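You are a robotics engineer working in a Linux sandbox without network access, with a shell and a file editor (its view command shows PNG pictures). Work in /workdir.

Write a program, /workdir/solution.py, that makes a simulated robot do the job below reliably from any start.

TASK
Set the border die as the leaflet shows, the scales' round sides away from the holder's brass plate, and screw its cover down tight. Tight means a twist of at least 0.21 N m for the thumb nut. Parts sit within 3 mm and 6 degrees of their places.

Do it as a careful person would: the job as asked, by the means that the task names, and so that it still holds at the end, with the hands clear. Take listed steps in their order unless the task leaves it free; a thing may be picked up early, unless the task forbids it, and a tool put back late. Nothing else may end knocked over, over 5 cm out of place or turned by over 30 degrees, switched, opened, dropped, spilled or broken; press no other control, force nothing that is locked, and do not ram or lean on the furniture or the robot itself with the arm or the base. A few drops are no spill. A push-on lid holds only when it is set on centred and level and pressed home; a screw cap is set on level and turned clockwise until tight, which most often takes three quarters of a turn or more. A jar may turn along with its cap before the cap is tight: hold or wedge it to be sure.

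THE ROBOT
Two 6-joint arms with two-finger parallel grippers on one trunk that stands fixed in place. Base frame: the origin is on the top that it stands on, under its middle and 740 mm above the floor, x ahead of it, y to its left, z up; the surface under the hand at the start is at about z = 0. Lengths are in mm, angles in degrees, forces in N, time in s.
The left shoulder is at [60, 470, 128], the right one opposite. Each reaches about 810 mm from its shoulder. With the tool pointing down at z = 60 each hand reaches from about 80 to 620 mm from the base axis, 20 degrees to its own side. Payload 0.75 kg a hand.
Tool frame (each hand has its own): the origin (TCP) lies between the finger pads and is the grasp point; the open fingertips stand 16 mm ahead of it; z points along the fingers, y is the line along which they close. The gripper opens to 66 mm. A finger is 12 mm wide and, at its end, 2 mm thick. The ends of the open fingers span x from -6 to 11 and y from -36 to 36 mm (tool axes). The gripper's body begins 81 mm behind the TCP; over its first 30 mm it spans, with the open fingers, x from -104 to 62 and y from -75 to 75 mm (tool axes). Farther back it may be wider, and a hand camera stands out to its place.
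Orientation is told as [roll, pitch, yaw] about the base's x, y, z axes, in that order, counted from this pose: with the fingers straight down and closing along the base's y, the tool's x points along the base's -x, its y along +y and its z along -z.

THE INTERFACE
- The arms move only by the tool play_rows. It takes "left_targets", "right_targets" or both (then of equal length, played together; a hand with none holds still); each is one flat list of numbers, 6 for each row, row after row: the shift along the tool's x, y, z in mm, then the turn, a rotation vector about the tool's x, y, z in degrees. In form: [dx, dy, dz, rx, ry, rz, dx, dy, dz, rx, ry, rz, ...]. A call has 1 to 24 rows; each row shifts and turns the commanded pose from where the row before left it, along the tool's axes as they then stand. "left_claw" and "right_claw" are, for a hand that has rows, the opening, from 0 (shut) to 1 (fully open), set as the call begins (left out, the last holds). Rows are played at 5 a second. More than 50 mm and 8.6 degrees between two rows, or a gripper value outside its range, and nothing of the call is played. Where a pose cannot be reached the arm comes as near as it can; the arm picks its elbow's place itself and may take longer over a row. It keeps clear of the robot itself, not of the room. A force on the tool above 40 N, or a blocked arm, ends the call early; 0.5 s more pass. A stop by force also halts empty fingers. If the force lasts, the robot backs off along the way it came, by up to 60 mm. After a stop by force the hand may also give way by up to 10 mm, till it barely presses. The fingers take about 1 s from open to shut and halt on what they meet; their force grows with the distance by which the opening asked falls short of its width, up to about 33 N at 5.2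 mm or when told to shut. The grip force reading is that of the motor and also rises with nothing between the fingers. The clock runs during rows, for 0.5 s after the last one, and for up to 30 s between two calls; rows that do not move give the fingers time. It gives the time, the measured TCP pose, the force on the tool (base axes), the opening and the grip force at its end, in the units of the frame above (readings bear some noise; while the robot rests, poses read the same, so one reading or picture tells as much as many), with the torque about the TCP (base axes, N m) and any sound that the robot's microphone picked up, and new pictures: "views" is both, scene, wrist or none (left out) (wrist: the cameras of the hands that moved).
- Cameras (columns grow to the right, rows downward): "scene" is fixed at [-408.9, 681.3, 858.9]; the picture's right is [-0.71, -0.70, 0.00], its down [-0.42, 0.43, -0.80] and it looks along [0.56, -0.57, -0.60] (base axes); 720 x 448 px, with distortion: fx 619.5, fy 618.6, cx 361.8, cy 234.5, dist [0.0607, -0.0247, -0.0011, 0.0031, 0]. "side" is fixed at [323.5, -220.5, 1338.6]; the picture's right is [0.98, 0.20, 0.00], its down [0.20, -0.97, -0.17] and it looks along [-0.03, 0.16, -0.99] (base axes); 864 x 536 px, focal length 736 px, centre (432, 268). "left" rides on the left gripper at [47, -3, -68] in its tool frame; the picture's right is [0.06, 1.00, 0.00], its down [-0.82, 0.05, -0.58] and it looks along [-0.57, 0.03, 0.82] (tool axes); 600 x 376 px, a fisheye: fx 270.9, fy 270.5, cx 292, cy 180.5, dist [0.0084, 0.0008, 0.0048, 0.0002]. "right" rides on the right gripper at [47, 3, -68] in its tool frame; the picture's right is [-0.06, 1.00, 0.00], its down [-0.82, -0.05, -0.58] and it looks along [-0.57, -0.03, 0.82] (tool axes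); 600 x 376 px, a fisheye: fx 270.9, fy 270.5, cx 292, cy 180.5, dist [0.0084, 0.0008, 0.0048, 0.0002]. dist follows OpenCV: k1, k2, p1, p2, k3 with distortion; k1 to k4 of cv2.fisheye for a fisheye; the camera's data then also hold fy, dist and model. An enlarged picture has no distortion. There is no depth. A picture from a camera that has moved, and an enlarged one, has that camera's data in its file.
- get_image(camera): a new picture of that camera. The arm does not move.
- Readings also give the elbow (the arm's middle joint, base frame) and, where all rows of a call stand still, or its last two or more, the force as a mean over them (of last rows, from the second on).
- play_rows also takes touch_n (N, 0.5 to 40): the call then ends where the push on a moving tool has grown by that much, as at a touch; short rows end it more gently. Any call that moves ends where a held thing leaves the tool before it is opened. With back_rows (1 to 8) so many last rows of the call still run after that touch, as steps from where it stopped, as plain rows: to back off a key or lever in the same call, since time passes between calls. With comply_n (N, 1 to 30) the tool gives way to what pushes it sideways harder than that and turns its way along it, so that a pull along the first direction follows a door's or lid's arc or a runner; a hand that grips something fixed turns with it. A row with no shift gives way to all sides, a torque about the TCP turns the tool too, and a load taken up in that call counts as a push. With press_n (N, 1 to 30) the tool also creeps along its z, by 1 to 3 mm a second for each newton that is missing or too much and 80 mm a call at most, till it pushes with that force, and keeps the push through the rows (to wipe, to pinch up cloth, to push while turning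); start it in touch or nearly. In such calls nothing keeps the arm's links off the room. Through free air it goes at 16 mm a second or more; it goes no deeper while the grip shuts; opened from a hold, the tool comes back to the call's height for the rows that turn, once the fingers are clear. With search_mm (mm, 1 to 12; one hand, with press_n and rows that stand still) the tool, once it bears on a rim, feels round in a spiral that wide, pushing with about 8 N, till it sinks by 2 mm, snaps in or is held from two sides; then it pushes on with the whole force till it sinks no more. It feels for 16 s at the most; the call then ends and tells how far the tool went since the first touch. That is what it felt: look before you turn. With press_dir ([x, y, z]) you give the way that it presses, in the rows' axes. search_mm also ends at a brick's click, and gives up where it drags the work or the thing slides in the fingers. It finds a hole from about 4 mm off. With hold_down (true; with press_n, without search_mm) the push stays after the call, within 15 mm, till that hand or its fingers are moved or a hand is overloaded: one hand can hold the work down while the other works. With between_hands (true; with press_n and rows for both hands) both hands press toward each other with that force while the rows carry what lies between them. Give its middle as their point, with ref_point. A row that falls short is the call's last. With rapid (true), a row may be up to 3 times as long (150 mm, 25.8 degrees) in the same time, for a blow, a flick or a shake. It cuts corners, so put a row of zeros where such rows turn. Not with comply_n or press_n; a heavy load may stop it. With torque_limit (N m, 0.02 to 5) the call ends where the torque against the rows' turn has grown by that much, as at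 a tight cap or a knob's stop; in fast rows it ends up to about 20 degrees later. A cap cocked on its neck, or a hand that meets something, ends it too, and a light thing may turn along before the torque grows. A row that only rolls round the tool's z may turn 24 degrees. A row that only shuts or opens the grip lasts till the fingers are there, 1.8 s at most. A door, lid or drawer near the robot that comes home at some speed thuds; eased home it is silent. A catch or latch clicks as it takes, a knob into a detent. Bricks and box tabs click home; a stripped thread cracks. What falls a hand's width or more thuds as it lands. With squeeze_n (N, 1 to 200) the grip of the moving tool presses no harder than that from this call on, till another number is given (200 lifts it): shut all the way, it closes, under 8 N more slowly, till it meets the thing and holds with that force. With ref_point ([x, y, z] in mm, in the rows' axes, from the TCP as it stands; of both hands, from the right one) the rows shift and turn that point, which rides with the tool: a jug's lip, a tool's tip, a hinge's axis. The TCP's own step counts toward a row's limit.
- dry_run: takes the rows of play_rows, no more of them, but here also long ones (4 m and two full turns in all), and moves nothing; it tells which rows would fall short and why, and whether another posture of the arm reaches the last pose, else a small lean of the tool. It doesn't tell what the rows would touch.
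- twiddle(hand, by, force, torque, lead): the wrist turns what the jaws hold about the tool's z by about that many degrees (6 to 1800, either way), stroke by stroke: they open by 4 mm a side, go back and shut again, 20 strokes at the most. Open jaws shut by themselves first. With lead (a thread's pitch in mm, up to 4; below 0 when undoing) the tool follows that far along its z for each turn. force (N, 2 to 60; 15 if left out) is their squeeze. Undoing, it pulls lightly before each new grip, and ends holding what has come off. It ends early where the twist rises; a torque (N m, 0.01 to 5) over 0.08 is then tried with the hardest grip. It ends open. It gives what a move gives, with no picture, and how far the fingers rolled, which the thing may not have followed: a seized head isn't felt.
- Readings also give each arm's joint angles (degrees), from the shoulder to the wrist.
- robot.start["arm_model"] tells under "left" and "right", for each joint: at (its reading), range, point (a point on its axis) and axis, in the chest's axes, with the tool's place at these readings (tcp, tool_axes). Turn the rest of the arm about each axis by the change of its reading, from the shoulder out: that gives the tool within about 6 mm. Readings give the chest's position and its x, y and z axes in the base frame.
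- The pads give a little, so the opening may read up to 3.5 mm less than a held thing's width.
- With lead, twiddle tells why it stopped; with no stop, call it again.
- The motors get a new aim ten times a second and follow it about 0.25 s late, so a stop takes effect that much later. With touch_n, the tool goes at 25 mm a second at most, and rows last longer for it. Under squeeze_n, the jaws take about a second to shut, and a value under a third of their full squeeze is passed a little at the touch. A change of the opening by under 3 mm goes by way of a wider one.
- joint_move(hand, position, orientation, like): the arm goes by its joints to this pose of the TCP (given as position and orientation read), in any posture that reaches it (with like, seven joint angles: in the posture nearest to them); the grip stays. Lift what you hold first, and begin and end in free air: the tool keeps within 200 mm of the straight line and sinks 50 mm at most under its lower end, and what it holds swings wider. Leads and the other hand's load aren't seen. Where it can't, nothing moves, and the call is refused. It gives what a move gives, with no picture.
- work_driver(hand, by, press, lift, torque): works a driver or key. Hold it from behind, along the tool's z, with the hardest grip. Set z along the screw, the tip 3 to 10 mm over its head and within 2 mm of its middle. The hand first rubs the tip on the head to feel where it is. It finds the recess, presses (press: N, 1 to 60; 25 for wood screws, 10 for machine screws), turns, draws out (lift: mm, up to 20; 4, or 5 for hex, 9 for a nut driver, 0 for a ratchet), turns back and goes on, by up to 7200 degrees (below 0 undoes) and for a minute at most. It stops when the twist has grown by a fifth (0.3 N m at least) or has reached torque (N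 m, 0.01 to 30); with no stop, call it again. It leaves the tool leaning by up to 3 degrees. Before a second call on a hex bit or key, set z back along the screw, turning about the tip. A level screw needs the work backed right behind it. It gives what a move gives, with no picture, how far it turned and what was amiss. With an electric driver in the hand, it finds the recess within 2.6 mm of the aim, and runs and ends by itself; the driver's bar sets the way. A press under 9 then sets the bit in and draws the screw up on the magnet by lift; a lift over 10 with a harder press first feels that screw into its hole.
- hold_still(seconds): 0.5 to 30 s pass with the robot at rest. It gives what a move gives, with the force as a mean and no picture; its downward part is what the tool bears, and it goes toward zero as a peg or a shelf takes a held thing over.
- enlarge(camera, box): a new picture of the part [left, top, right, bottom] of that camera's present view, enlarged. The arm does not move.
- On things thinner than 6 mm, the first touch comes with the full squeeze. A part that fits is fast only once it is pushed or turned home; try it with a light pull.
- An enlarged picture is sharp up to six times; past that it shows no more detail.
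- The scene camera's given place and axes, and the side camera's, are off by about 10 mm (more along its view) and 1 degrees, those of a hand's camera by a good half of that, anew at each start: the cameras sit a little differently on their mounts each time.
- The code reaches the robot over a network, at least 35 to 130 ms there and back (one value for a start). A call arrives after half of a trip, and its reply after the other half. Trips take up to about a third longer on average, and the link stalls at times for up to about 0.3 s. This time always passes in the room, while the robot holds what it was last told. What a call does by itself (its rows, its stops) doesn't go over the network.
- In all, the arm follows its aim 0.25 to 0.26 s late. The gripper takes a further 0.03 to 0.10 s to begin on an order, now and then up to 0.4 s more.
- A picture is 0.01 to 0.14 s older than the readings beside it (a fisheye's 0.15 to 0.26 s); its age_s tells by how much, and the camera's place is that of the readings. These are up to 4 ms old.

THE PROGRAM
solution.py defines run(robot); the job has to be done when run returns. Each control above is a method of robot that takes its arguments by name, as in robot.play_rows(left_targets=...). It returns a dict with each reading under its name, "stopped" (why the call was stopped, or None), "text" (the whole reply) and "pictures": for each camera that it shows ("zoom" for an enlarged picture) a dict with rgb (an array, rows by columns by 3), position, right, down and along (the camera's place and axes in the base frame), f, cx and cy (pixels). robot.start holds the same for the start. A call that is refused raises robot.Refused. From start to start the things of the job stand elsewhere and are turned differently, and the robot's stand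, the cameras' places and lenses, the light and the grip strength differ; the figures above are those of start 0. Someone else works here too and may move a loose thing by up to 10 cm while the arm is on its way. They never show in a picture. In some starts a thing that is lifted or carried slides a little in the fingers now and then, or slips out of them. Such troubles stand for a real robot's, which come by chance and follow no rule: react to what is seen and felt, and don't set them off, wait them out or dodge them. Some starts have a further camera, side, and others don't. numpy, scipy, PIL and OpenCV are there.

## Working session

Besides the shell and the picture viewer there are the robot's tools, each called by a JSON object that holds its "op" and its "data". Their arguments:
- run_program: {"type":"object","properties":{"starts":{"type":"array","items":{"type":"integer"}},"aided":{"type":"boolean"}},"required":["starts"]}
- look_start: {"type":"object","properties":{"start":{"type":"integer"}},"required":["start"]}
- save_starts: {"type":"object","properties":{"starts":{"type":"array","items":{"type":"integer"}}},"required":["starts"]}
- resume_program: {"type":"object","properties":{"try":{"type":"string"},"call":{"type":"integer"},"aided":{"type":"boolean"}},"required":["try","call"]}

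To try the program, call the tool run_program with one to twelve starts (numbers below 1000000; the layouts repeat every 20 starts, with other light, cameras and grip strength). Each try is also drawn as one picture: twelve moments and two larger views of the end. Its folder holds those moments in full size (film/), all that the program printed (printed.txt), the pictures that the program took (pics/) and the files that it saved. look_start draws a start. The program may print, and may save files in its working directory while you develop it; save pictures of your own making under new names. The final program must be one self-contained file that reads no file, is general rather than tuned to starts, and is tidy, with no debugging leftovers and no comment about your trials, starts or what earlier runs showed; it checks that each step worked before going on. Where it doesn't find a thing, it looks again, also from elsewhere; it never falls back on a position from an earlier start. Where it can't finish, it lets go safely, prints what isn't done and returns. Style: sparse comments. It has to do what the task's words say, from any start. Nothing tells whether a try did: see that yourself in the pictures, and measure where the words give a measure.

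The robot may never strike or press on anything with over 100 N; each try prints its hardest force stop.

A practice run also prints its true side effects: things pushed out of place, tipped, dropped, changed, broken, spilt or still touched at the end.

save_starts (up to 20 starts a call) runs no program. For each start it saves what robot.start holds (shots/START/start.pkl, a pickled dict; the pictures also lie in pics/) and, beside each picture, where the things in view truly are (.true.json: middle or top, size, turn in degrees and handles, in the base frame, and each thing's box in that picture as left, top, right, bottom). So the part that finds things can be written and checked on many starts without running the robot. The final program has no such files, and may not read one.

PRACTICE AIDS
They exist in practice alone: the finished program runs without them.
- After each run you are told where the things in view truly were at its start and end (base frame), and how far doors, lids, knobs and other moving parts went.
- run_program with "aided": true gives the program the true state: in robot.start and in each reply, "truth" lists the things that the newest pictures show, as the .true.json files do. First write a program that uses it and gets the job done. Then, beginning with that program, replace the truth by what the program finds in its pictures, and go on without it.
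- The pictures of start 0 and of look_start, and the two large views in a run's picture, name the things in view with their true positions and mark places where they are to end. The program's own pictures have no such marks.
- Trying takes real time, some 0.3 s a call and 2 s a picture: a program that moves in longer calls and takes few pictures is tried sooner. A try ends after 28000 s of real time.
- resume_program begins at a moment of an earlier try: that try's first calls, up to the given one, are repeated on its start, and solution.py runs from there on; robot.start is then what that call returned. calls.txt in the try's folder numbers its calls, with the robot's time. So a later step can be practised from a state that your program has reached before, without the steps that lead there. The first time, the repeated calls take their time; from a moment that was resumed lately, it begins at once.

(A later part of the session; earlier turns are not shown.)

View /workdir/v/s.png

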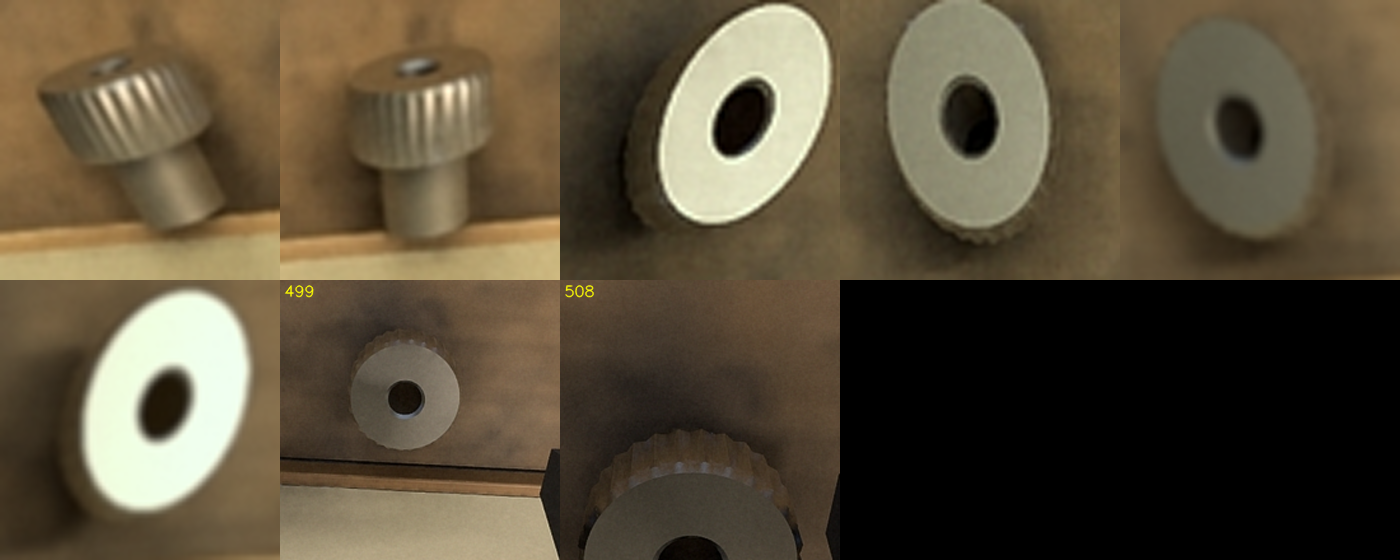

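```bash
cd /workdir && wc -l src/*.py dev/*.py && cat src/p1.py src/p2.py
```

```text
   267 src/p1.py
   202 src/p2.py
   207 src/p3.py
   245 src/p4.py
   152 src/p5.py
   425 src/p6.py
    53 dev/base.py
    44 dev/hook.py
    31 dev/kin.py
    88 dev/p4_old.py
  1542 dev/sol.py
   112 dev/vis.py
    10 dev/x1.py
    18 dev/x2.py
    40 dev/x3.py
     7 dev/x4.py
    20 dev/x5.py
    26 dev/x6.py
    22 dev/x7.py
  3511 total
"""Sets the border die: six dies into the holder, the cover over them, both thumb nuts tight.

All measuring is done with the hand cameras, by fitting edge models of the parts to enlarged
pictures. Views of the holder calibrate each arm. Lengths are in mm, angles in radians, and
poses are 4 x 4 matrices.
"""
from functools import cached_property

import cv2
import numpy as np
from numpy.linalg import inv, norm
from scipy.spatial.transform import Rotation

DEG = np.pi / 180
EX, EY, EZ = np.eye(3)
DOWN = np.diag([-1.0, 1.0, -1.0])

# The holder's frame: origin on the board under its middle, x away from the brass plate.
ORDER = ("red", "blue", "green", "yellow", "blue", "red")
POCKETS = (65.0, 39.0, 13.0, -13.0, -39.0, -65.0)
STUDS = (98.0, -98.0)
BOARD_TOP = 12.0
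RIM, POCKET_FLOOR, STUD_TOP = 23.0, 10.0, 59.0
SHOULDER, DIE_TOP = 23.0, 46.0
COVER_TOP, NUT_TOP = 9.0, 26.0

# Parts of a hand camera's picture to enlarge.
WIDE, MIDDLE, NEAR, WHOLE = (100, 0, 500, 150), (150, 0, 450, 188), (180, 0, 420, 190), (140, 60, 460, 340)


# ---------------------------------------------------------------- poses

def pose(p=(0, 0, 0), R=np.eye(3)):
    T = np.eye(4)
    T[:3, :3], T[:3, 3] = R, p
    return T


def rot(v):
    return cv2.Rodrigues(np.asarray(v, float))[0]


def rotvec(R):
    return Rotation.from_matrix(R).as_rotvec()


def shift(x=0.0, y=0.0, z=0.0):
    return pose((x, y, z))


def turn(v):
    return pose(R=rot(v))


def twist(d):
    return pose(d[:3], rot(d[3:]))


def untwist(T):
    return np.r_[T[:3, 3], rotvec(T[:3, :3])]


def apply(T, X):
    return np.asarray(X, float) @ T[:3, :3].T + T[:3, 3]


def unit(v):
    return v / (norm(v, axis=-1, keepdims=True) + 1e-12)


def squared(R):
    U, _, V = np.linalg.svd(R)
    return U @ V


def tilt(T):
    return np.arccos(np.clip(T[2, 2], -1, 1))


def heading(T):
    return np.arctan2(T[1, 0] - T[0, 1], T[0, 0] + T[1, 1])


def spread(mm, deg):
    """Weights of a prior on a pose, from its standard deviations."""
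    return np.diag(1 / np.r_[np.ones(3) * mm, np.ones(3) * deg * DEG] ** 2)


# ---------------------------------------------------------------- shapes

def rect(x0, x1, y0, y1):
    return np.array([[x0, y0], [x1, y0], [x1, y1], [x0, y1]], float)


def square(w, y=0.0):
    return rect(-w / 2, w / 2, y - w / 2, y + w / 2)


def circle(r, y=0.0, n=24):
    a = np.arange(n) * 2 * np.pi / n
    return np.c_[r * np.cos(a), y + r * np.sin(a)]


def corners(poly, *heights):
    return np.array([[x, y, z] for z in heights for x, y in poly])


def solid(poly, z0, z1):
    """The planes (normal, offset) of a prism."""
    d = unit(np.roll(poly, -1, 0) - poly)
    n = np.c_[d[:, 1], -d[:, 0]]
    return np.r_[np.c_[n, np.zeros(len(n)), (n * poly).sum(1)], [[0, 0, 1, z1], [0, 0, -1, -z0]]]


def hidden(solids, eye, X, grow):
    out = np.zeros(len(X), bool)
    for planes in solids:
        d = (X - eye) @ planes[:, :3].T
        t = (planes[:, 3] + grow - planes[:, :3] @ eye) / np.where(abs(d) < 1e-9, 1e-9, d)
        out |= np.where(d < 0, t, 0).max(1).clip(0) < np.where(d >= 0, t, 1).min(1).clip(None, 1)
    return out


class Shape:
    """Convex solids, and samples of their edges: point, tangent, two face normals, weight, outline only."""

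    def __init__(self, step):
        self.step, self.rows, self.solids, self.points = step, [], [], np.zeros((0, 3))

    def edge(self, a, b, n1=EZ, n2=EZ, weight=1.0, outline=False):
        a, b = np.array(a, float), np.array(b, float)
        n = max(1, round(norm(b - a) / self.step))
        for t in (np.arange(n) + 0.5) / n:
            self.rows.append(np.r_[a + t * (b - a), unit(b - a), n1, n2, weight, outline])

    def rim(self, poly, z, weight=1.0, facing=EZ):
        for a, b in zip(poly, np.roll(poly, -1, 0)):
            self.edge([*a, z], [*b, z], facing, facing, weight)
        return self

    def prism(self, poly, z0, z1, top=1.0, side=1.0, foot=1.0):
        planes = solid(poly, z0, z1)
        normals = planes[:-2, :3]
        for a, b, n, m in zip(poly, np.roll(poly, -1, 0), normals, np.roll(normals, 1, 0)):
            if top:
                self.edge([*a, z1], [*b, z1], n, EZ, top)
            if foot:
                self.edge([*a, z0], [*b, z0], n, -EZ, foot)
            if side:
                self.edge([*a, z0], [*a, z1], n, m, side, len(poly) > 8)
        self.solids.append(planes)
        self.points = np.r_[self.points, corners(poly, z0, z1)]
        return self

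    @cached_property
    def table(self):
        return np.array(self.rows)

    @cached_property
    def middle(self):
        return (self.points.min(0) + self.points.max(0)) / 2

    @cached_property
    def radius(self):
        return norm(self.points - self.middle, axis=1).max()


def lowest(shape, R):
    return (shape.points @ R[2]).min()


def holder_shape():
    s = Shape(4).prism(rect(-23.95, 23.95, -116, 116), 0.4, RIM - 0.1, foot=0.4)
    s.prism(rect(-25.3, -15, -40, 40), 1, 23.7, foot=0, side=0)
    for y in POCKETS:
        s.rim(square(20.86, y), RIM - 0.1)
    for y in STUDS:
        s.prism(circle(3.9, y, 16), RIM, STUD_TOP - 0.5, top=0.15, foot=0)
    return s


def cover_shape():
    s = Shape(4).prism(rect(-18.85, 18.85, -114, 114), 0.2, 8.8, foot=0.6)
    s.rim(rect(-8.7, 8.7, -74.3, 74.3), 8.8)
    for y in STUDS:
        s.rim(circle(4.8, y, 12), 8.8)
    return s


HEAD = corners(square(15.4), SHOULDER, 44.7)
FOOT = corners(square(19.5), 0.3, 22.7)
ARC = np.linspace(0, np.pi, 11)
EMBLEMS = {"red": np.c_[6.75 * np.cos(ARC), 11.1 * np.sin(ARC) - 5.3][:, ::-1] * [1, -1],
           "blue": circle(6.2, 0, 16), "yellow": circle(6.9, 0, 4), "green": circle(5.0, 0, 8)}


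def die_shape(kind):
    """The scale's round side is along x."""
    s = Shape(2).prism(square(19.5), 0.3, 22.7, 0.5, 0.5, 0.5).prism(square(15.4), 22.7, 44.7)
    if kind != "green":
        s.prism(EMBLEMS[kind], 44.7, DIE_TOP, side=0, foot=0.4)
    if kind == "blue":
        s.rim(circle(3.75, 0, 10), DIE_TOP)
    return s


def paint_spots(kind):
    """Spots on a die's head: point, normal, and whether the white emblem is there."""
    spots = []
    for x, y in np.ndindex(13, 13):
        x, y = x - 6.0, y - 6.0
        inside = cv2.pointPolygonTest(EMBLEMS[kind].astype(np.float32), (x, y), True)
        inside = {"blue": min(inside, np.hypot(x, y) - 3.75), "green": inside - 1.2 * np.sign(inside) * min(
            abs(inside) / 1.2, 1)}.get(kind, inside)
        if abs(inside) > 0.7:
            spots.append([x, y, DIE_TOP - 0.3, 0, 0, 1, inside > 0])
    for k, y, z in np.ndindex(4, 5, 7):
        R = rot(k * np.pi / 2 * EZ)
        spots.append([*R @ [7.7, 3 * y - 6, 27 + 2.5 * z], *R[:, 0], 0])
    return np.array(spots)


def nut_shape():
    s = Shape(2).prism(circle(14.6), 13, 25.6).prism(circle(8.7), 0.3, 13, top=0)
    return s.rim(circle(4.4, 0, 14), 25.6, 1.5).rim(circle(4.4, 0, 14), 0.3, 1.5, -EZ)


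def finger_outline(width, side):
    """What the hand's camera sees of one finger, from its root round the tip and back."""
    points = np.array([[-25.7, 6.6, -50], [-1.6, 0, 16.1], [8.4, 0, 16], [8.4, 1.6, 16], [12.6, 11.2, -5.3],
                       [19.5, 26, -40]])
    return (points + [0, width / 2 - 0.13, 0]) * [1, side, 1]


def finger_shape(width):
    s = Shape(1.5)
    for side in (-1, 1):
        points = finger_outline(width, side)[:5]
        points[0] += 0.3 * (points[1] - points[0])
            s.edge(a, b, -EZ, -EZ)
    return s


def block(near, far, step):
    """Points that fill a tapering block, given by (x0, x1, y0, y1, z) of its two ends."""
    layers = np.linspace(near, far, int(abs(far[4] - near[4]) / step) + 2)
    return np.array([[x, y, z] for x0, x1, y0, y1, z in layers for x in np.linspace(x0, x1, int((x1 - x0) / step) + 2)
                     for y in np.linspace(y0, y1, int((y1 - y0) / step) + 2)])


FINGER_SECTIONS = (-1.6, 8.4, 0, 1.6, 16), (-9, 12.6, 0, 11.2, -5), (-22, 20, 4, 26, -40), (-30, 33, 6, 26, -58)
FINGER = np.concatenate([block(a, b, step) for a, b, step in zip(FINGER_SECTIONS, FINGER_SECTIONS[1:], (6, 11, 14))])
PALM = np.concatenate([block((*section, z0), (*section, z1), 17) for section, z0, z1 in (
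    ((-36, 30, -78, 78), -81, -97), ((36, 66, -20, 20), -70, -103), ((-120, -40, -22, 22), -103, -153),
    ((-33, 33, -33, 33), -115, -250))])


def hand_points(width):
    finger = FINGER + [0, width / 2, 0]
    return np.r_[finger, finger * [1, -1, 1], PALM]


HOLDER = holder_shape()
SPOTS = {kind: paint_spots(kind) for kind in EMBLEMS}
SHAPES = {kind: die_shape(kind) for kind in EMBLEMS} | {
    "nut": nut_shape(), "cover": cover_shape(), "tumbler": Shape(3).prism(circle(24), 0, 58, side=0.3, foot=0)}


# ---------------------------------------------------------------- pictures

HUES = {"red": (-2, 15, 0.45), "yellow": (52, 11, 0.58), "green": (130, 40, 0.3), "blue": (218, 26, 0.3)}


class View:
    """A pinhole picture. `pose` is the camera's; fits work on poses of parts in the camera's frame."""

    def __init__(self, rgb, f, centre, camera, free=None):
        self.rgb, self.f, self.centre, self.pose = rgb, f, np.array(centre, float), camera
        self.free = np.ones(rgb.shape[:2], np.uint8) if free is None else free

    @cached_property
    def tone(self):
        return cv2.GaussianBlur(np.log(self.rgb.astype(np.float32) + 25), (0, 0), 0.8)

    @cached_property
    def grain(self):
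        """Each pixel's edge direction, doubled, with a length that saturates for a clear edge."""
        gx, gy = cv2.Sobel(self.tone, -1, 1, 0) / 8, cv2.Sobel(self.tone, -1, 0, 1) / 8
        xx, yy, xy = (gx * gx).sum(2), (gy * gy).sum(2), (gx * gy).sum(2)
        field = np.dstack([xx - yy, 2 * xy]) * (self.free / (xx + yy + 0.05 ** 2))[..., None]
        return cv2.GaussianBlur(field.astype(np.float32), (0, 0), 1.0)

    @cached_property
    def hsv(self):
        return cv2.cvtColor(cv2.GaussianBlur(self.rgb.astype(np.float32), (0, 0), 0.7) + 2, cv2.COLOR_RGB2HSV)

    def pixel(self, X):
        return X[..., :2] / np.maximum(X[..., 2:], 1) * self.f + self.centre

    def project(self, X):
        return self.pixel(apply(inv(self.pose), X))

    def ray(self, u):
        d = (np.asarray(u, float) - self.centre) / self.f
        return unit(np.concatenate([d, np.ones(d.shape[:-1] + (1,))], -1) @ self.pose[:3, :3].T)

    def on_plane(self, u, z):
        d = self.ray(u)
        return self.pose[:3, 3] + d * (z - self.pose[2, 3]) / np.minimum(d[..., 2:], -0.05)

    def shows(self, u, margin=3):
        h, w = self.free.shape
        x, y = np.clip(u, 0, [w - 1, h - 1]).astype(int).T
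        return (u > margin).all(-1) & (u < [w - 1 - margin, h - 1 - margin]).all(-1) & (self.free[y, x] > 0)

    def mask_fingers(self, mount, width):
        for side in (-1, 1):
            points = finger_outline(width, side)
            points = np.r_[points, [points[-1] + [0, 150 * side, 0], points[0] + [0, 150 * side, 0]]]
            outline = np.round(self.pixel(apply(inv(mount), points))).astype(np.int32)
            cv2.fillPoly(self.free, [outline], 0)
            cv2.polylines(self.free, [outline], True, 0, 9)

    def from_above(self, z, scale, half):
        """The picture as a camera at the same place, looking straight down, would take it."""
        camera = pose(self.pose[:3, 3], DOWN)
        f, n = scale * (camera[2, 3] - z), int(2 * half * scale)
        K = np.array([[self.f, 0, self.centre[0]], [0, self.f, self.centre[1]], [0, 0, 1]])
        H = K @ self.pose[:3, :3].T @ DOWN @ inv([[f, 0, n / 2], [0, f, n / 2], [0, 0, 1]])
        rgb = cv2.GaussianBlur(self.rgb, (0, 0), max(0.3, 0.5 * self.f / f))
        rgb = cv2.warpPerspective(rgb, H, (n, n), flags=cv2.INTER_LINEAR | cv2.WARP_INVERSE_MAP)
        free = cv2.warpPerspective(self.free, H, (n, n), flags=cv2.INTER_NEAREST | cv2.WARP_INVERSE_MAP)
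        free[np.tensordot(H[2, 1::-1], np.indices((n, n)), 1) + H[2, 2] < 0.1] = 0
        return View(rgb, f, (n / 2, n / 2), camera, cv2.erode(free, np.ones((7, 7))))

    def samples(self, shape, T, others=(), anywhere=False):
        t, eye = shape.table, inv(T)[:3, 3]
        first, second = (((eye - t[:, :3]) * t[:, k:k + 3]).sum(1) > 0 for k in (6, 9))
        t = t[np.where(t[:, 13] > 0, first != second, first | second)]
        X = apply(T, t[:, :3])
        t = t[(X[:, 2] > 20) & (anywhere | self.shows(self.pixel(X)))]
        t = t[~hidden(shape.solids, eye, t[:, :3], -0.15)]
        for other, place in others:
            t = t[~hidden(other.solids, inv(place)[:3, 3], apply(inv(place) @ T, t[:, :3]), 0.8)]
        return t

    def lines(self, t, T):
        X = apply(T, t[:, :3])
        u = self.pixel(X)
        d = unit(self.pixel(X + 0.1 * t[:, 3:6] @ T[:3, :3].T) - u)
        return X, u, d, np.c_[-d[:, 1], d[:, 0]]

    def scores(self, t, T, span):
        """How well edge samples agree with the picture, for shifts of up to `span` pixels."""
        if len(t) < 10:
            return np.zeros((2 * span + 1, 2 * span + 1), np.float32)
        _, u, _, n = self.lines(t, T)
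        u = np.round(u).astype(int)
        low, size = u.min(0), np.ptp(u, axis=0) + 1
        pattern = np.zeros((size[1], size[0], 2), np.float32)
        doubled = np.c_[n[:, 0] ** 2 - n[:, 1] ** 2, 2 * n[:, 0] * n[:, 1]]
        np.add.at(pattern, tuple((u - low).T[::-1]), doubled * t[:, 12:13] / t[:, 12].sum())
        move = np.array([[1, 0, span - low[0]], [0, 1, span - low[1]]], float)
        field = cv2.warpAffine(self.grain, move, tuple(size + 2 * span), flags=cv2.INTER_NEAREST)
        return cv2.matchTemplate(field, pattern, cv2.TM_CCORR)

    def shifted(self, shape, T, pixels):
        return shift(*(pixels * apply(T, shape.table[:, :3].mean(0))[2] / self.f)) @ T

    def slide(self, shape, T, span, others=()):
        """The best score within `span` pixels, and the pose shifted there."""
        _, best, _, at = cv2.minMaxLoc(self.scores(self.samples(shape, T, others), T, span))
        return best, self.shifted(shape, T, np.array(at) - span)

    def match(self, t, T, reach):
        """For each sample, the offset to the nearest clear edge across it and that edge's strength."""
        X, u, d, n = self.lines(t, T)
        k = np.arange(-int(2.5 * reach) - 3, int(2.5 * reach) + 4.0)
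        profile = sum(cv2.remap(self.tone, ((u + j * d)[:, None] + k[:, None] * n[:, None]).astype(np.float32),
                                None, cv2.INTER_LINEAR, borderMode=cv2.BORDER_REPLICATE) for j in (-2, 0, 2)) / 3
        g, k = norm(profile[:, 2:] - profile[:, :-2], axis=2), k[2:-2]
        a, b, c = g[:, :-2], g[:, 1:-1], g[:, 2:]
        strength = b ** 2 / (b ** 2 + 0.08 ** 2) * ((b >= a) & (b >= c))
        i = (strength * (1 + 0.25 * np.minimum(b, 1)) * np.exp(-0.5 * (k / (1.5 * reach)) ** 2)).argmax(1)
        a, b, c, strength = (v[np.arange(len(i)), i] for v in (a, b, c, strength))
        return X, n, k[i] + np.clip(0.5 * (a - c) / np.minimum(a - 2 * b + c, -1e-6), -0.5, 0.5), strength

    def fit(self, shape, T, prior, reaches=(6, 4, 3, 2, 1.5, 1, 1), others=(), expected=None):
        """Returns the fitted pose, the share of edges that were found, and the fit's own weights."""
        expected = T if expected is None else expected
        quality, H = 0.0, np.zeros((6, 6))
        for reach in reaches:
            t = self.samples(shape, T, others)
            if len(t) < 12:
                return T, 0.0, np.zeros((6, 6))
            X, n, off, strength = self.match(t, T, reach)
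            G = np.c_[n, -(n * X[:, :2]).sum(1) / X[:, 2]] * (self.f / X[:, 2:]) @ T[:3, :3]
            J = np.c_[G, np.cross(t[:, :3], G)]
            w = t[:, 12] * strength / (1 + (off / (0.7 * reach)) ** 2) / (4 * reach)
            H = (J.T * w) @ J
            T = T @ twist(np.linalg.solve(H + prior, J.T @ (w * off) + prior @ untwist(inv(T) @ expected)))
            quality = (t[:, 12] * strength * (abs(off) < 1.5)).sum() / t[:, 12].sum()
        return T, quality, H

    def in_sight(self, shape, T, others):
        """The share of a shape's edges that nothing hides."""
        return len(self.samples(shape, T, others)) / (len(self.samples(shape, T, anywhere=True)) + 1)

    def colour(self, X):
        """The median colour at points given in the camera's frame."""
        u = self.pixel(X)
        x, y = np.round(u[self.shows(u, 1)]).astype(int).T
        return np.median(self.rgb[y, x], axis=0) + 1 if len(x) else np.ones(3)

    @cached_property
    def painted(self):
        h, s, v = cv2.split(self.hsv)
        return {kind: ((abs((h - hue + 180) % 360 - 180) < leeway) & (s > vivid) & (v > 28)) * self.free
                for kind, (hue, leeway, vivid) in HUES.items()}

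    def patches(self, kind):
        """Convex outlines of the patches that have a die's colour."""
        mask = cv2.morphologyEx(self.painted[kind], cv2.MORPH_CLOSE, np.ones((3, 3)))
        outlines = cv2.findContours(cv2.medianBlur(mask, 3), cv2.RETR_EXTERNAL, cv2.CHAIN_APPROX_SIMPLE)[0]
        return [cv2.convexHull(c).astype(np.float32) for c in outlines if cv2.contourArea(c) > 40]

    def paint(self, kind, T, others=()):
        """How well the head's colour and the white emblem agree with a die's pose."""
        spots, eye = SPOTS[kind], inv(T)[:3, 3]
        X = apply(T, spots[:, :3])
        weight = ((unit(eye - spots[:, :3]) * spots[:, 3:6]).sum(1) - 0.2).clip(0) * self.shows(self.pixel(X))
        weight *= ~hidden(SHAPES[kind].solids[:1], eye, spots[:, :3], 0.5)
        for other, place in others:
            weight *= ~hidden(other.solids, inv(place)[:3, 3], apply(inv(place), X), 0.8)
        x, y = np.round(self.pixel(X[weight > 0])).astype(int).T
        weight, white = weight[weight > 0], spots[weight > 0, 6] > 0
        right = (self.painted[kind][y, x] > 0) != white
        return np.prod([(weight[k] @ right[k] + prior) / (weight[k].sum() + prior + 1e-3)
                        for k, prior in ((white, 4), (~white, 0))])

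    def spin(self, kind, T, others=()):
        """Of a red die's four quarter turns, the one that puts x along the scale's round side."""
        turns = [T @ turn(k * np.pi / 2 * EZ) for k in range(4 if kind == "red" else 1)]
        return max(turns, key=lambda T: self.paint(kind, T, others))

    def overlap(self, X, outline):
        hull = cv2.convexHull(self.pixel(X).astype(np.float32))
        common = cv2.intersectConvexConvex(hull, outline)[0]
        return common / (cv2.contourArea(hull) + cv2.contourArea(outline) - common)

    def sweep(self, shape, z, turns, scale, tiles=1, peaks=1, count=3, near=None):
        """Poses (best first) at which the shape may rest on height z, turned in one of the given ways."""
        above, half = self.from_above(z + 20, scale, 330), 280 / tiles
        span, found = int(half * scale) + 2, []
        middles = above.pose[:2, 3] + (2 * np.array(list(np.ndindex(tiles, tiles))) + 1 - tiles) * half
        for middle in middles if near is None else [near[:2]]:
            for R in turns:
                T = inv(above.pose) @ pose([*middle, z - lowest(shape, R)], R)
                scores = above.scores(above.samples(shape, T, anywhere=True), T, span)
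                for _ in range(peaks):
                    _, best, _, at = cv2.minMaxLoc(scores)
                    found.append((best, above.pose @ above.shifted(shape, T, np.array(at) - span)))
                    cv2.circle(scores, at, int(15 * scale), 0, -1)
        kept = []
        for best, T in sorted(found, key=lambda f: -f[0]):
            if best > 0.1 and len(kept) < count and sum(norm(T[:3, 3] - K[:3, 3]) < 25 for K in kept) < 3:
                kept.append(T)
        return [inv(self.pose) @ T for T in kept]
```

```bash
cd /workdir && cat src/p3.py src/p4.py
```

```text
# ---------------------------------------------------------------- arms

class Trouble(Exception):
    """A step did not work; the caller may try it anew."""


class Arm:
    """One arm. Joint angles here are true ones: the readings plus the calibrated offsets."""

    JOINTS = [0, 1, 3, 4, 5, 6]
    RAISE = np.array([0, -1, 0, 0, 1, 0])

    def __init__(self, robot, name):
        self.robot, self.name, self.side = robot, name, 1 if name == "left" else -1
        start = robot.start
        model, chest = start["arm_model"][name], np.array(start["chest position"], float)
        self.zero, self.limits = (np.array(model[key])[self.JOINTS] * DEG for key in ("at", "range"))
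        self.pivots = np.array(model["point"])[self.JOINTS] + chest
        self.axes = unit(np.array(model["axis"])[self.JOINTS])
        self.tool = pose(model["tcp"] + chest, squared(np.transpose(model["tool_axes"])))
        self.offset, self.sag, self.gains = np.zeros(6), np.zeros(6), np.ones(3)
        self.lag = np.array([0.3, 0.75, 0.3, 0.1, 0.2, 0.2]) * DEG  # how far friction holds a joint off its aim
        self.note(start)
        self.aim, self.synced = self.read, False
        picture = start["pictures"][name]
        camera = pose(picture["position"], squared(np.transpose([picture[k] for k in ("right", "down", "along")])))
        self.mount = self.finger_mount = self.given_mount = inv(self.fk(self.read)) @ camera

    def chain(self, q):
        R, t, axes, pivots = np.eye(3), np.zeros(3), [], []
        for axis, pivot, angle in zip(self.axes, self.pivots, q - self.zero):
            axes.append(R @ axis)
            pivots.append(R @ pivot + t)
            R = R @ rot(axis * angle)
            t = pivots[-1] - R @ pivot
        return pose(t, R) @ self.tool, np.array(axes), np.array(pivots)

    def fk(self, q):
        return self.chain(q)[0]

    def solve(self, T, q):
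        for _ in range(25):
            now, axes, pivots = self.chain(q)
            error = np.r_[T[:3, 3] - now[:3, 3], 200 * rotvec(T[:3, :3] @ now[:3, :3].T)]
            if abs(error).max() < 0.01:
                return q
            J = np.c_[np.cross(axes, now[:3, 3] - pivots), 200 * axes]
            step = np.linalg.solve(J @ J.T + 10 * np.eye(6), J @ error)
            q = q + step / max(1, abs(step).max() / 0.5)
        return None

    def ik(self, T):
        """Joint angles for a pose, or None where it lies too near the arm's limits."""
        wrist = apply(T, [0, 0, -200]) - self.pivots[1]
        if norm(wrist) > 599:
            return None
        q = np.array([np.arctan2(-self.side * wrist[1], wrist[0]), 0.5, 1.1, 0, 1.5, 0])
        q[5] = rotvec(self.fk(q)[:3, :3].T @ T[:3, :3]) @ self.tool[:3, :3].T @ self.axes[5]
        q = self.solve(T, q)
        if q is None:
            return None
        q = (q + np.pi) % (2 * np.pi) - np.pi
        read = q - self.offset
        inside = (read > self.limits[:, 0] + 4 * DEG).all() and (read < self.limits[:, 1] - 4 * DEG).all()
        return q if inside and read[2] > 16 * DEG and read[4] > 12 * DEG else None

    def note(self, reply):
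        self.reply = reply
        angles = Rotation.from_euler("xyz", reply[self.name + "_orientation"], degrees=True)
        guess = np.array(reply[self.name + "_joint angles"])[self.JOINTS] * DEG
        q = self.solve(pose(reply[self.name + "_position"], angles.as_matrix() @ DOWN), guess)
        self.read = guess if q is None else q
        self.width = reply[self.name + "_width"]
        return reply

    @property
    def q(self):
        return self.read + self.offset

    @property
    def pose(self):
        return self.fk(self.q)

    def play(self, aims, claw=None, **options):
        """Plays the rows that take the commanded joints through `aims`; returns why it stopped, if it did."""
        for first in range(0, len(aims), 24):
            poses = [self.fk(q) for q in [self.aim, *aims[first:first + 24]]]
            rows = [untwist(inv(a) @ b) / [1, 1, 1, DEG, DEG, DEG] for a, b in zip(poses, poses[1:])]
            call = {self.name + "_targets": np.round(rows, 5).ravel().tolist(), **options}
            if claw is not None:
                call[self.name + "_claw"] = float(np.clip(claw / 66, 0, 1))
            self.note(self.robot.play_rows(**call))
            self.aim = aims[first:first + 24][-1]
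            stopped = self.reply["stopped"]
            if stopped:
                self.aim, self.synced = self.read - self.sag, False
            if stopped and "left the tool" in stopped:
                raise Trouble("a part slipped out of the fingers")
            if stopped:
                return stopped
        return None

    def steps(self, path, mm):
        """Commanded joints, a row apart, along true joint angles; each joint is led by its lag."""
        aims, last = [self.aim], self.q
        for q in path:
            lead = self.lag * np.tanh((q - last) / (0.2 * self.lag))
            start, goal, last = aims[-1], q - self.offset - self.sag + lead, q
            poses = [self.fk(start + (goal - start) * k / 6) for k in range(7)]
            d = np.array([untwist(inv(a) @ b) for a, b in zip(poses, poses[1:])])
            n = int(6 * max(norm(d[:, :3], axis=1).max() / mm, norm(d[:, 3:], axis=1).max() / (7.5 * DEG))) + 1
            aims += [start + (goal - start) * (k + 1) / n for k in range(n)]
        return aims[1:]

    def follow(self, path, mm=35, learn=0.5, **options):
        aims, rest = self.steps(path, mm), path[-1] - self.offset - self.sag
        stopped = self.play(aims + [aims[-1]] * 2 + [(aims[-1] + rest) / 2, rest, rest], **options)
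        if not stopped:
            self.sag = self.sag + learn * (self.q - path[-1])
        return stopped

    def glide(self, goals, mm, learn=0.0, **options):
        """Goes through poses along straight lines."""
        path = [self.q]
        for start, goal in zip([self.pose, *goals], goals):
            d = untwist(inv(start) @ goal)
            n = int(max(norm(d[:3]) / 12, norm(d[3:]) / (6 * DEG))) + 1
            for k in range(n):
                path.append(self.solve(start @ twist(d * (k + 1) / n), path[-1]))
                if path[-1] is None:
                    raise Trouble("a pose is out of reach")
        return self.follow(path[1:], mm, learn, **options)

    def settle(self, goal, across, along=2.0, point=(0, 0, 0), rounds=6):
        """Corrects the pose in free air until a point of the tool is near enough to its place."""
        for _ in range(rounds):
            error = apply(self.pose, point) - apply(goal, point)
            log("   settle", error, rotvec(self.pose[:3, :3] @ goal[:3, :3].T) / DEG)
            if norm(error[:2]) < across and abs(error[2]) < along and norm(untwist(inv(goal) @ self.pose)[3:]) < 0.5 * DEG:
                break
            self.glide([goal], 10, 0.5)

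    def sync(self):
        """Gives the robot's aim outright, since a stop leaves it at a place that is not told."""
        T, like, self.synced = self.fk(self.aim), np.insert(self.aim, 2, 0) / DEG, True
        angles = Rotation.from_matrix(T[:3, :3] @ DOWN).as_euler("xyz", degrees=True)
        self.note(self.robot.joint_move(hand=self.name, position=T[:3, 3].tolist(), orientation=angles.tolist(),
                                        like=like.tolist()))

    def measure_friction(self):
        self.sync()
        centre, behind = self.aim, []
        for sign in (1, -1, 1, -1):
            self.play([centre + sign * 1.8 * DEG * k for k in (0, 0.3, 0.55, 0.75, 0.9, 1, 1, 1)])
            behind.append(self.aim - self.read)
        self.sag = -np.mean(behind, axis=0)
        self.lag = (self.lag + 2 * np.clip([1, -1, 1, -1] @ np.array(behind) / 4, 0.1 * DEG, 1.6 * DEG)) / 3
        log("friction", self.name, np.array(behind) / DEG, self.sag / DEG, self.lag / DEG)

    def grip(self, width):
        self.play([self.aim] * 2, claw=width)

    def raised(self, q, height):
        """The posture with the hand lifted by the shoulder."""
        q = q + self.RAISE * max(height, 0) / max(norm((self.fk(q)[:3, 3] - self.pivots[1])[:2]), 250)
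        return np.clip(q, *(self.limits.T + self.offset + [[4 * DEG], [-4 * DEG]]))

    def picture(self, box, masked=True):
        picture = self.robot.enlarge(camera=self.name, box=list(box))["pictures"]["zoom"]
        view = View((picture["rgb"] * self.gains).astype(np.uint8), picture["f"],
                    (picture["cx"] - 0.5, picture["cy"] - 0.5), self.pose @ self.mount)
        view.arm, view.read = self, self.read
        if masked:
            view.mask_fingers(self.mount, self.width)
        return view


def calibrate(arms, sightings, holder):
    """Fits the arms' joint offsets and camera mounts, and the holder's place, to sightings of the holder."""
    size = 12 * len(arms) + 4
    each = np.r_[np.array([1.2, 1.5, 1.5, 2.5, 2.0, 2.0]) * DEG, [0.5] * 3, [0.25 * DEG] * 3]
    prior = 1 / np.r_[np.tile(each, len(arms)), 300, 300, 0.7, 3] ** 2
    for round_ in range(4):
        now = np.concatenate([np.r_[a.offset, untwist(a.mount @ inv(a.finger_mount))] for a in arms]
                             + [[0, 0, holder[2, 3] - BOARD_TOP, 0]])
        H, g = np.diag(prior), -prior * now
        for arm, read, seen, weights in sightings:
            tool, axes, pivots = arm.chain(read + arm.offset)
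            place = tool @ arm.mount @ seen
            error = untwist(inv(place) @ holder)
            axes, pivots = np.r_[axes, tool[:3, :3].T], np.r_[pivots, [tool[:3, 3]] * 3]
            turns = np.c_[np.cross(axes, place[:3, 3] - pivots), axes]
            J, k = np.zeros((size, 6)), 12 * arms.index(arm)
            J[k:k + 6], J[k + 6:k + 9, :3], J[k + 9:k + 12] = turns[:6], tool[:3, :3].T, turns[6:]
            J[-4:-1, :3], J[-1, 5] = -np.eye(3), -1
            J = (J.reshape(size, 2, 3) @ place[:3, :3]).reshape(size, 6)
            W = inv(inv(weights / 4 + spread(30, 10)) + inv(spread(0.6, 0.15)))
            if round_ > 1:
                W /= 1 + error @ W @ error / 25
            H, g = H + J @ W @ J.T, g + J @ W @ error
        step = np.linalg.solve(H, g)
        for arm, d in zip(arms, step[:-4].reshape(-1, 12)):
            arm.offset, arm.mount = arm.offset + d[:6], twist(d[6:]) @ arm.mount
        holder = shift(*step[-4:-1]) @ holder @ turn(step[-1] * EZ)
    return holder


# ---------------------------------------------------------------- the scene

def rests(tilts, headings, rolls):
    return [rot(h * DEG * EZ) @ rot(t * DEG * EX) @ rot(r * DEG * EZ) for t in tilts for h in headings for r in rolls]


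DIE_RESTS = (rests([0], range(0, 90, 10), [0]), rests([90], range(0, 360, 10), [0]),
             rests([35, 58, 73, 107], range(0, 360, 15), [0, 30, 60]))
NUT_RESTS = rests([70, 90], range(0, 360, 20), [0]) + rests([180], [0], [0])
COUNTS = {"cover": 1, "red": 2, "blue": 2, "green": 1, "yellow": 1, "tumbler": 8, "nut": 2}
LEAST = {"cover": 0.6, "tumbler": 0.55, "nut": 0.62}
BOARD_COLOUR = np.array([1.0, 0.94, 0.68])


class Part:
    """A thing that was found. `place` is its pose in the holder's frame once it has been set."""

    def __init__(self, kind, where, quality):
        self.kind, self.shape, self.quality, self.place = kind, SHAPES[kind], quality, None
        R = where[:3, :3]
        if tilt(where) < (3 if kind == "cover" else 8) * DEG:
            R = rot(heading(where) * EZ * (kind != "nut"))
        elif kind == "nut":
            across = unit(np.cross(EZ + 0.01 * EX, R[:, 2]))
            R = np.c_[across, np.cross(R[:, 2], across), R[:, 2]]
        self.pose = pose(apply(where, self.shape.middle) - R @ self.shape.middle, R)

    @property
    def middle(self):
        return apply(self.pose, self.shape.middle)


def moved(planes, T):
    normals = planes[:, :3] @ T[:3, :3].T
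    return np.c_[normals, planes[:, 3] + normals @ T[:3, 3]]


def level(T):
    return pose(T[:3, 3], rot(heading(T) * EZ))


def reaches(scale):
    return np.maximum(np.array([2, 1.5, 1, 0.7, 0.5, 0.3]) * scale, 1)


def looks_like(view, kind, T):
    """Brass for the cover and a tumbler's rim, bare steel for a nut."""
    if kind == "nut":
        red, _, blue = view.colour(apply(T, corners(circle(8, 0, 12), 17, 24)))
        return 0.55 < blue / red < 1.2
    bars = np.linspace(rect(-14, 14, -100, 100)[:2], rect(-14, 14, -100, 100)[:1:-1], 15).reshape(-1, 2)
    red, _, blue = view.colour(apply(T, corners(bars, COVER_TOP) if kind == "cover" else corners(circle(23), 58)))
    return blue / red < 0.56


class Scene:
    def __init__(self):
        self.holder, self.board, self.parts, self.ghosts = None, None, [], []
        self.fixed = [solid(square(4000), -100, 0), solid(circle(60, 0, 8), 0, 900)]

    def move_holder(self, T):
        self.holder = T
        for part in self.parts:
            if part.place is not None:
                part.pose = T @ part.place

    def occluders(self, view, point, kind=None):
        """The things near a point, as they lie in a camera's frame, but for a part of this kind right there."""
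        things = [(p.shape, p.pose) for p in self.parts if p.kind != kind or norm(p.middle - point) > 45]
        things += [(HOLDER, self.holder)] * (kind != "holder")
        return [(shape, inv(view.pose) @ T) for shape, T in things
                if norm(apply(T, shape.middle) - point) < shape.radius + (170 if kind in ("holder", "cover") else 70)]

    def obstacles(self, without=None):
        things = [(p.shape, p.pose) for p in self.parts if p is not without]
        things += [] if self.holder is None else [(HOLDER, self.holder)]
        return self.fixed + [moved(planes, T) for shape, T in things for planes in shape.solids]

    def floor(self, point):
        return BOARD_TOP if self.outside_board(point) < 0 else 0.0

    def outside_board(self, point):
        return (self.board[:-2, :2] @ point[:2] - self.board[:-2, 3]).max()

    def supports(self, point):
        outside, local = self.outside_board(point), abs(apply(inv(self.holder), point))
        heights = [0.0] * int(outside > -25) + [BOARD_TOP] * int(outside < 25)
        return heights + [BOARD_TOP + POCKET_FLOOR, BOARD_TOP + RIM] * int(local[0] < 35 and local[1] < 125)

    def inside_holder(self, point):
        return (abs(apply(inv(self.holder), point)) < [33, 125, RIM + 3]).all()

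    def plausible(self, view, point):
        """Whether a loose part can be seen there, and not just one that is drawn on the leaflet."""
        return (40 < point[0] < 600 and abs(point[1]) < 650 and norm(point - view.pose[:3, 3]) < 420
                and not hidden(self.fixed[3:], view.pose[:3, 3], point + np.outer([-25, 0, 25], EY), -8).any())

    def track_holder(self, view, span):
        """The holder's pose in the camera's frame and the fit's weights, if it is near its known place."""
        others = self.occluders(view, self.holder[:3, 3], "holder")
        _, T = view.slide(HOLDER, inv(view.pose) @ self.holder, span, others)
        T, quality, weights = view.fit(HOLDER, T, spread(10, 3), others=others)
        log("  track", quality)
        return (T, weights) if quality > 0.55 else None

    def search_holder(self, view):
        fits = []
        for guess in view.sweep(HOLDER, BOARD_TOP, rests([0], range(0, 180, 3), [0]), 0.6):
            for flip in (0, np.pi):
                T = guess @ turn(flip * EZ)
                others = [(p.shape, T @ p.place) for p in self.parts if p.place is not None]
                T, quality, weights = view.fit(HOLDER, T, spread(20, 5), (8, 6, 6, 4, 3, 2, 1.5, 1, 1), others)
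                plate, plain = (view.colour(apply(T, corners(rect(x - 2, x + 2, -25, 25), RIM))) for x in (-21, 21))
                if plate[0] / plate[2] > 1.15 * plain[0] / plain[2]:
                    fits.append((quality, T, weights))
        quality, T, weights = max(fits, key=lambda f: f[0], default=(0, None, None))
        log("  search holder", quality)
        return (T, weights) if quality > 0.55 else None

    def map_out(self, views):
        """Finds the board and the leaflet's foot in a mosaic of the views."""
        X = np.stack(np.meshgrid(np.arange(60, 620, 2.0), np.arange(-520, 520, 2.0), 5, indexing="ij"), -1)[:, :, 0]
        votes = np.zeros((3, *X.shape[:2]))
        for view in views:
            u = view.project(X)
            h, s, v = cv2.split(cv2.remap(view.hsv, u.astype(np.float32), None, cv2.INTER_NEAREST))
            weight = view.shows(u.reshape(-1, 2)).reshape(h.shape) / norm(X - view.pose[:3, 3], axis=2) ** 6
            board = (abs(h - 52) < 13) & (s > 0.2) & (s < 0.52)
            paper = (s < 0.17) & (v > 0.8 * np.median(v[board & (weight > 0)] if board.any() else v))
            votes += weight * np.array([board, paper, ~board & ~paper])
        board, paper = (cv2.morphologyEx((votes[k] > 0.5 * votes.sum(0)).astype(np.uint8), cv2.MORPH_OPEN,
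                                         np.ones(size)) for k, size in ((0, (11, 11)), (1, (2, 5))))
        outlines = cv2.findContours(board, cv2.RETR_EXTERNAL, cv2.CHAIN_APPROX_SIMPLE)[0]
        if not outlines:
            raise Trouble("the work board was not found")
        box = cv2.boxPoints(cv2.minAreaRect(max(outlines, key=cv2.contourArea)))[::-1, ::-1] * 2 + X[0, 0, :2]
        self.board = solid(box, -50, BOARD_TOP)
        self.board[:4, 3] += 4
        self.fixed = self.fixed[:2] + [self.board]
        paper[X[..., 0] < box[:, 0].max() - 20] = 0
        columns = np.flatnonzero(paper.any(0))
        foot = X[paper.argmax(0)[columns], columns, :2]
        log("board", box.ravel())
        if len(foot) > 60:
            lines = [(slope, x) for slope in np.arange(-0.25, 0.25, 0.01) for x in np.arange(400, 600, 2)]
            slope, x = max(lines, key=lambda line: (abs(foot @ [1, -line[0]] - line[1]) < 3).sum())
            foot = foot[abs(foot @ [1, -slope] - x) < 4]
            foot = max(np.split(foot, np.flatnonzero(np.diff(foot[:, 1]) > 60) + 1), key=len)
            (slope, x), ends = np.polyfit(foot[:, 1], foot[:, 0], 1), np.percentile(foot[:, 1], [1, 99]) + [-12, 12]
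            stand = np.array([[-0.892, 0, 0.452, 3], [1, 0, 0, 250], [0, 1, 0, ends[1]], [0, -1, 0, -ends[0]],
                              [0, 0, 1, 275]])
            self.fixed.append(moved(stand, pose([x, 0, 5], rot(-slope * EZ))))
            log("leaflet", x, slope / DEG, ends)

    def find_dies(self, view, kind, near):
        shape, centre = SHAPES[kind], HEAD.mean(0)
        for outline in view.patches(kind):
            moments = cv2.moments(outline)
            u = np.array([moments["m10"], moments["m01"]]) / moments["m00"]
            point = view.on_plane(u, 35)
            scale = view.f / apply(inv(view.pose), point)[2]
            if not (110 < moments["m00"] / scale ** 2 < 1300 and self.plausible(view, view.on_plane(u, 25))
                    and (near is None or norm(point - near) < 70)):
                continue
            fits, others = [], self.occluders(view, point, kind)
            for group, bonus, count in zip(DIE_RESTS, (0.05, 0.03, 0), (8, 16, 40)):
                guesses = [inv(view.pose) @ pose(view.on_plane(u, z - lowest(shape, R) + R[2] @ centre) - R @ centre, R)
                           for R in group for z in self.supports(point)]
                guesses.sort(key=lambda T: -view.overlap(apply(T, HEAD), outline))
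                slid = [view.slide(shape, T, int(2.5 * scale) + 1, others) for T in guesses[:count]]
                slid.sort(key=lambda s: -s[0] * view.paint(kind, s[1], others))
                for _, T in slid[:3]:
                    T, quality, _ = view.fit(shape, view.spin(kind, T), spread(3, [3, 3, 6]), reaches(scale), others)
                    T = view.spin(kind, T, others)
                    agreement = view.paint(kind, T, others) * min(1, view.overlap(apply(T, HEAD), outline) + 0.2)
                    fits.append((np.sqrt(quality * agreement * min(1, 1.5 * view.in_sight(shape, T, others))) + bonus, T))
                if max(f[0] for f in fits) > 0.9:
                    break
            quality, T = max(fits, key=lambda f: f[0])
            yield Part(kind, view.pose @ T, quality)

    def find_plain(self, view, kind, near, thorough):
        """Nuts, tumblers and the cover, which are told by their outlines."""
        shape = SHAPES[kind]
        if kind == "cover":
            guesses = view.sweep(shape, BOARD_TOP + 8, rests([0], range(0, 180, 3), [0]), 0.6)
        elif kind == "tumbler":
            guesses = view.sweep(shape, 0, [np.eye(3)], 0.7, 3, 3, 10)
        else:
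            guesses = view.sweep(shape, 6, [np.eye(3)], 1.0, 4, 2, 8, near)
            if thorough:
                guesses += view.sweep(shape, 6, NUT_RESTS, 1.0, 4, 1, 21, near)
        for guess in guesses:
            point = apply(view.pose @ guess, shape.middle)
            if not self.plausible(view, point) or near is not None and norm(point - near) > 70:
                continue
            R, scale = (view.pose @ guess)[:3, :3], view.f / apply(guess, shape.middle)[2]
            fits, others = [], self.occluders(view, point, kind)
            for z in self.supports(point)[:3] + [BOARD_TOP + 8] * (kind == "cover"):
                middle = view.on_plane(view.project(point), z - lowest(shape, R) + R[2] @ shape.middle)
                _, T = view.slide(shape, inv(view.pose) @ pose(middle - R @ shape.middle, R), int(3 * scale), others)
                fits.append(view.fit(shape, T, spread(3, [3, 3, 6]), reaches(scale), others)[:2])
            T, quality = max(fits, key=lambda f: f[1])
            if looks_like(view, kind, T) and not self.inside_holder(apply(view.pose @ T, shape.middle)):
                yield Part(kind, view.pose @ T, quality * min(1, 1.4 * view.in_sight(shape, T, others)))

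    def find(self, view, kind, near=None, thorough=True):
        found = self.find_dies(view, kind, near) if kind in HUES else self.find_plain(view, kind, near, thorough)
        return sorted(found, key=lambda p: -p.quality)

    def confirm(self, part, views):
        """A part's quality over all the views that should show it."""
        scores = [0.8 * part.quality]
        for view in views:
            T, others = inv(view.pose) @ part.pose, self.occluders(view, part.middle, part.kind)
            if self.plausible(view, part.middle) and view.in_sight(part.shape, T, others) > 0.7:
                scale = view.f / apply(T, part.shape.middle)[2]
                _, T = view.slide(part.shape, T, int(6 * scale), others)
                scores.append(view.fit(part.shape, T, spread(3, 3), reaches(scale)[2:], others)[1])
        return np.mean(scores)

    def take_stock(self, views):
        """Replaces the loose parts with what the views show; returns the kinds of which one is missing."""
        self.parts, missing = [p for p in self.parts if p.place is not None], []
        for kind, count in COUNTS.items():
            for thorough in (False, True):
                need = count - sum(p.kind == kind for p in self.parts)
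                if need == 0 or thorough and kind != "nut":
                    continue
                found = [p for view in views for p in self.find(view, kind, None, thorough) if p.quality > 0.5]
                for part in found * (kind not in HUES):
                    part.quality = self.confirm(part, views)
                for part in sorted(found, key=lambda p: -p.quality):
                    taken = [p.middle for p in self.parts if p.kind != "cover" or kind == "cover"]
                    taken += [point for k, point in self.ghosts if k == kind]
                    if need and part.quality > LEAST.get(kind, 0.7) - 0.12 * thorough and all(
                            norm(point - part.middle) > (20 if kind in HUES else 26) for point in taken):
                        self.parts.append(part)
                        need -= 1
                        log("found", kind, part.quality, part.middle, tilt(part.pose) / DEG, heading(part.pose) / DEG)
            if kind != "tumbler" and sum(p.kind == kind for p in self.parts) < count:
                missing.append(kind)
        return missing
```

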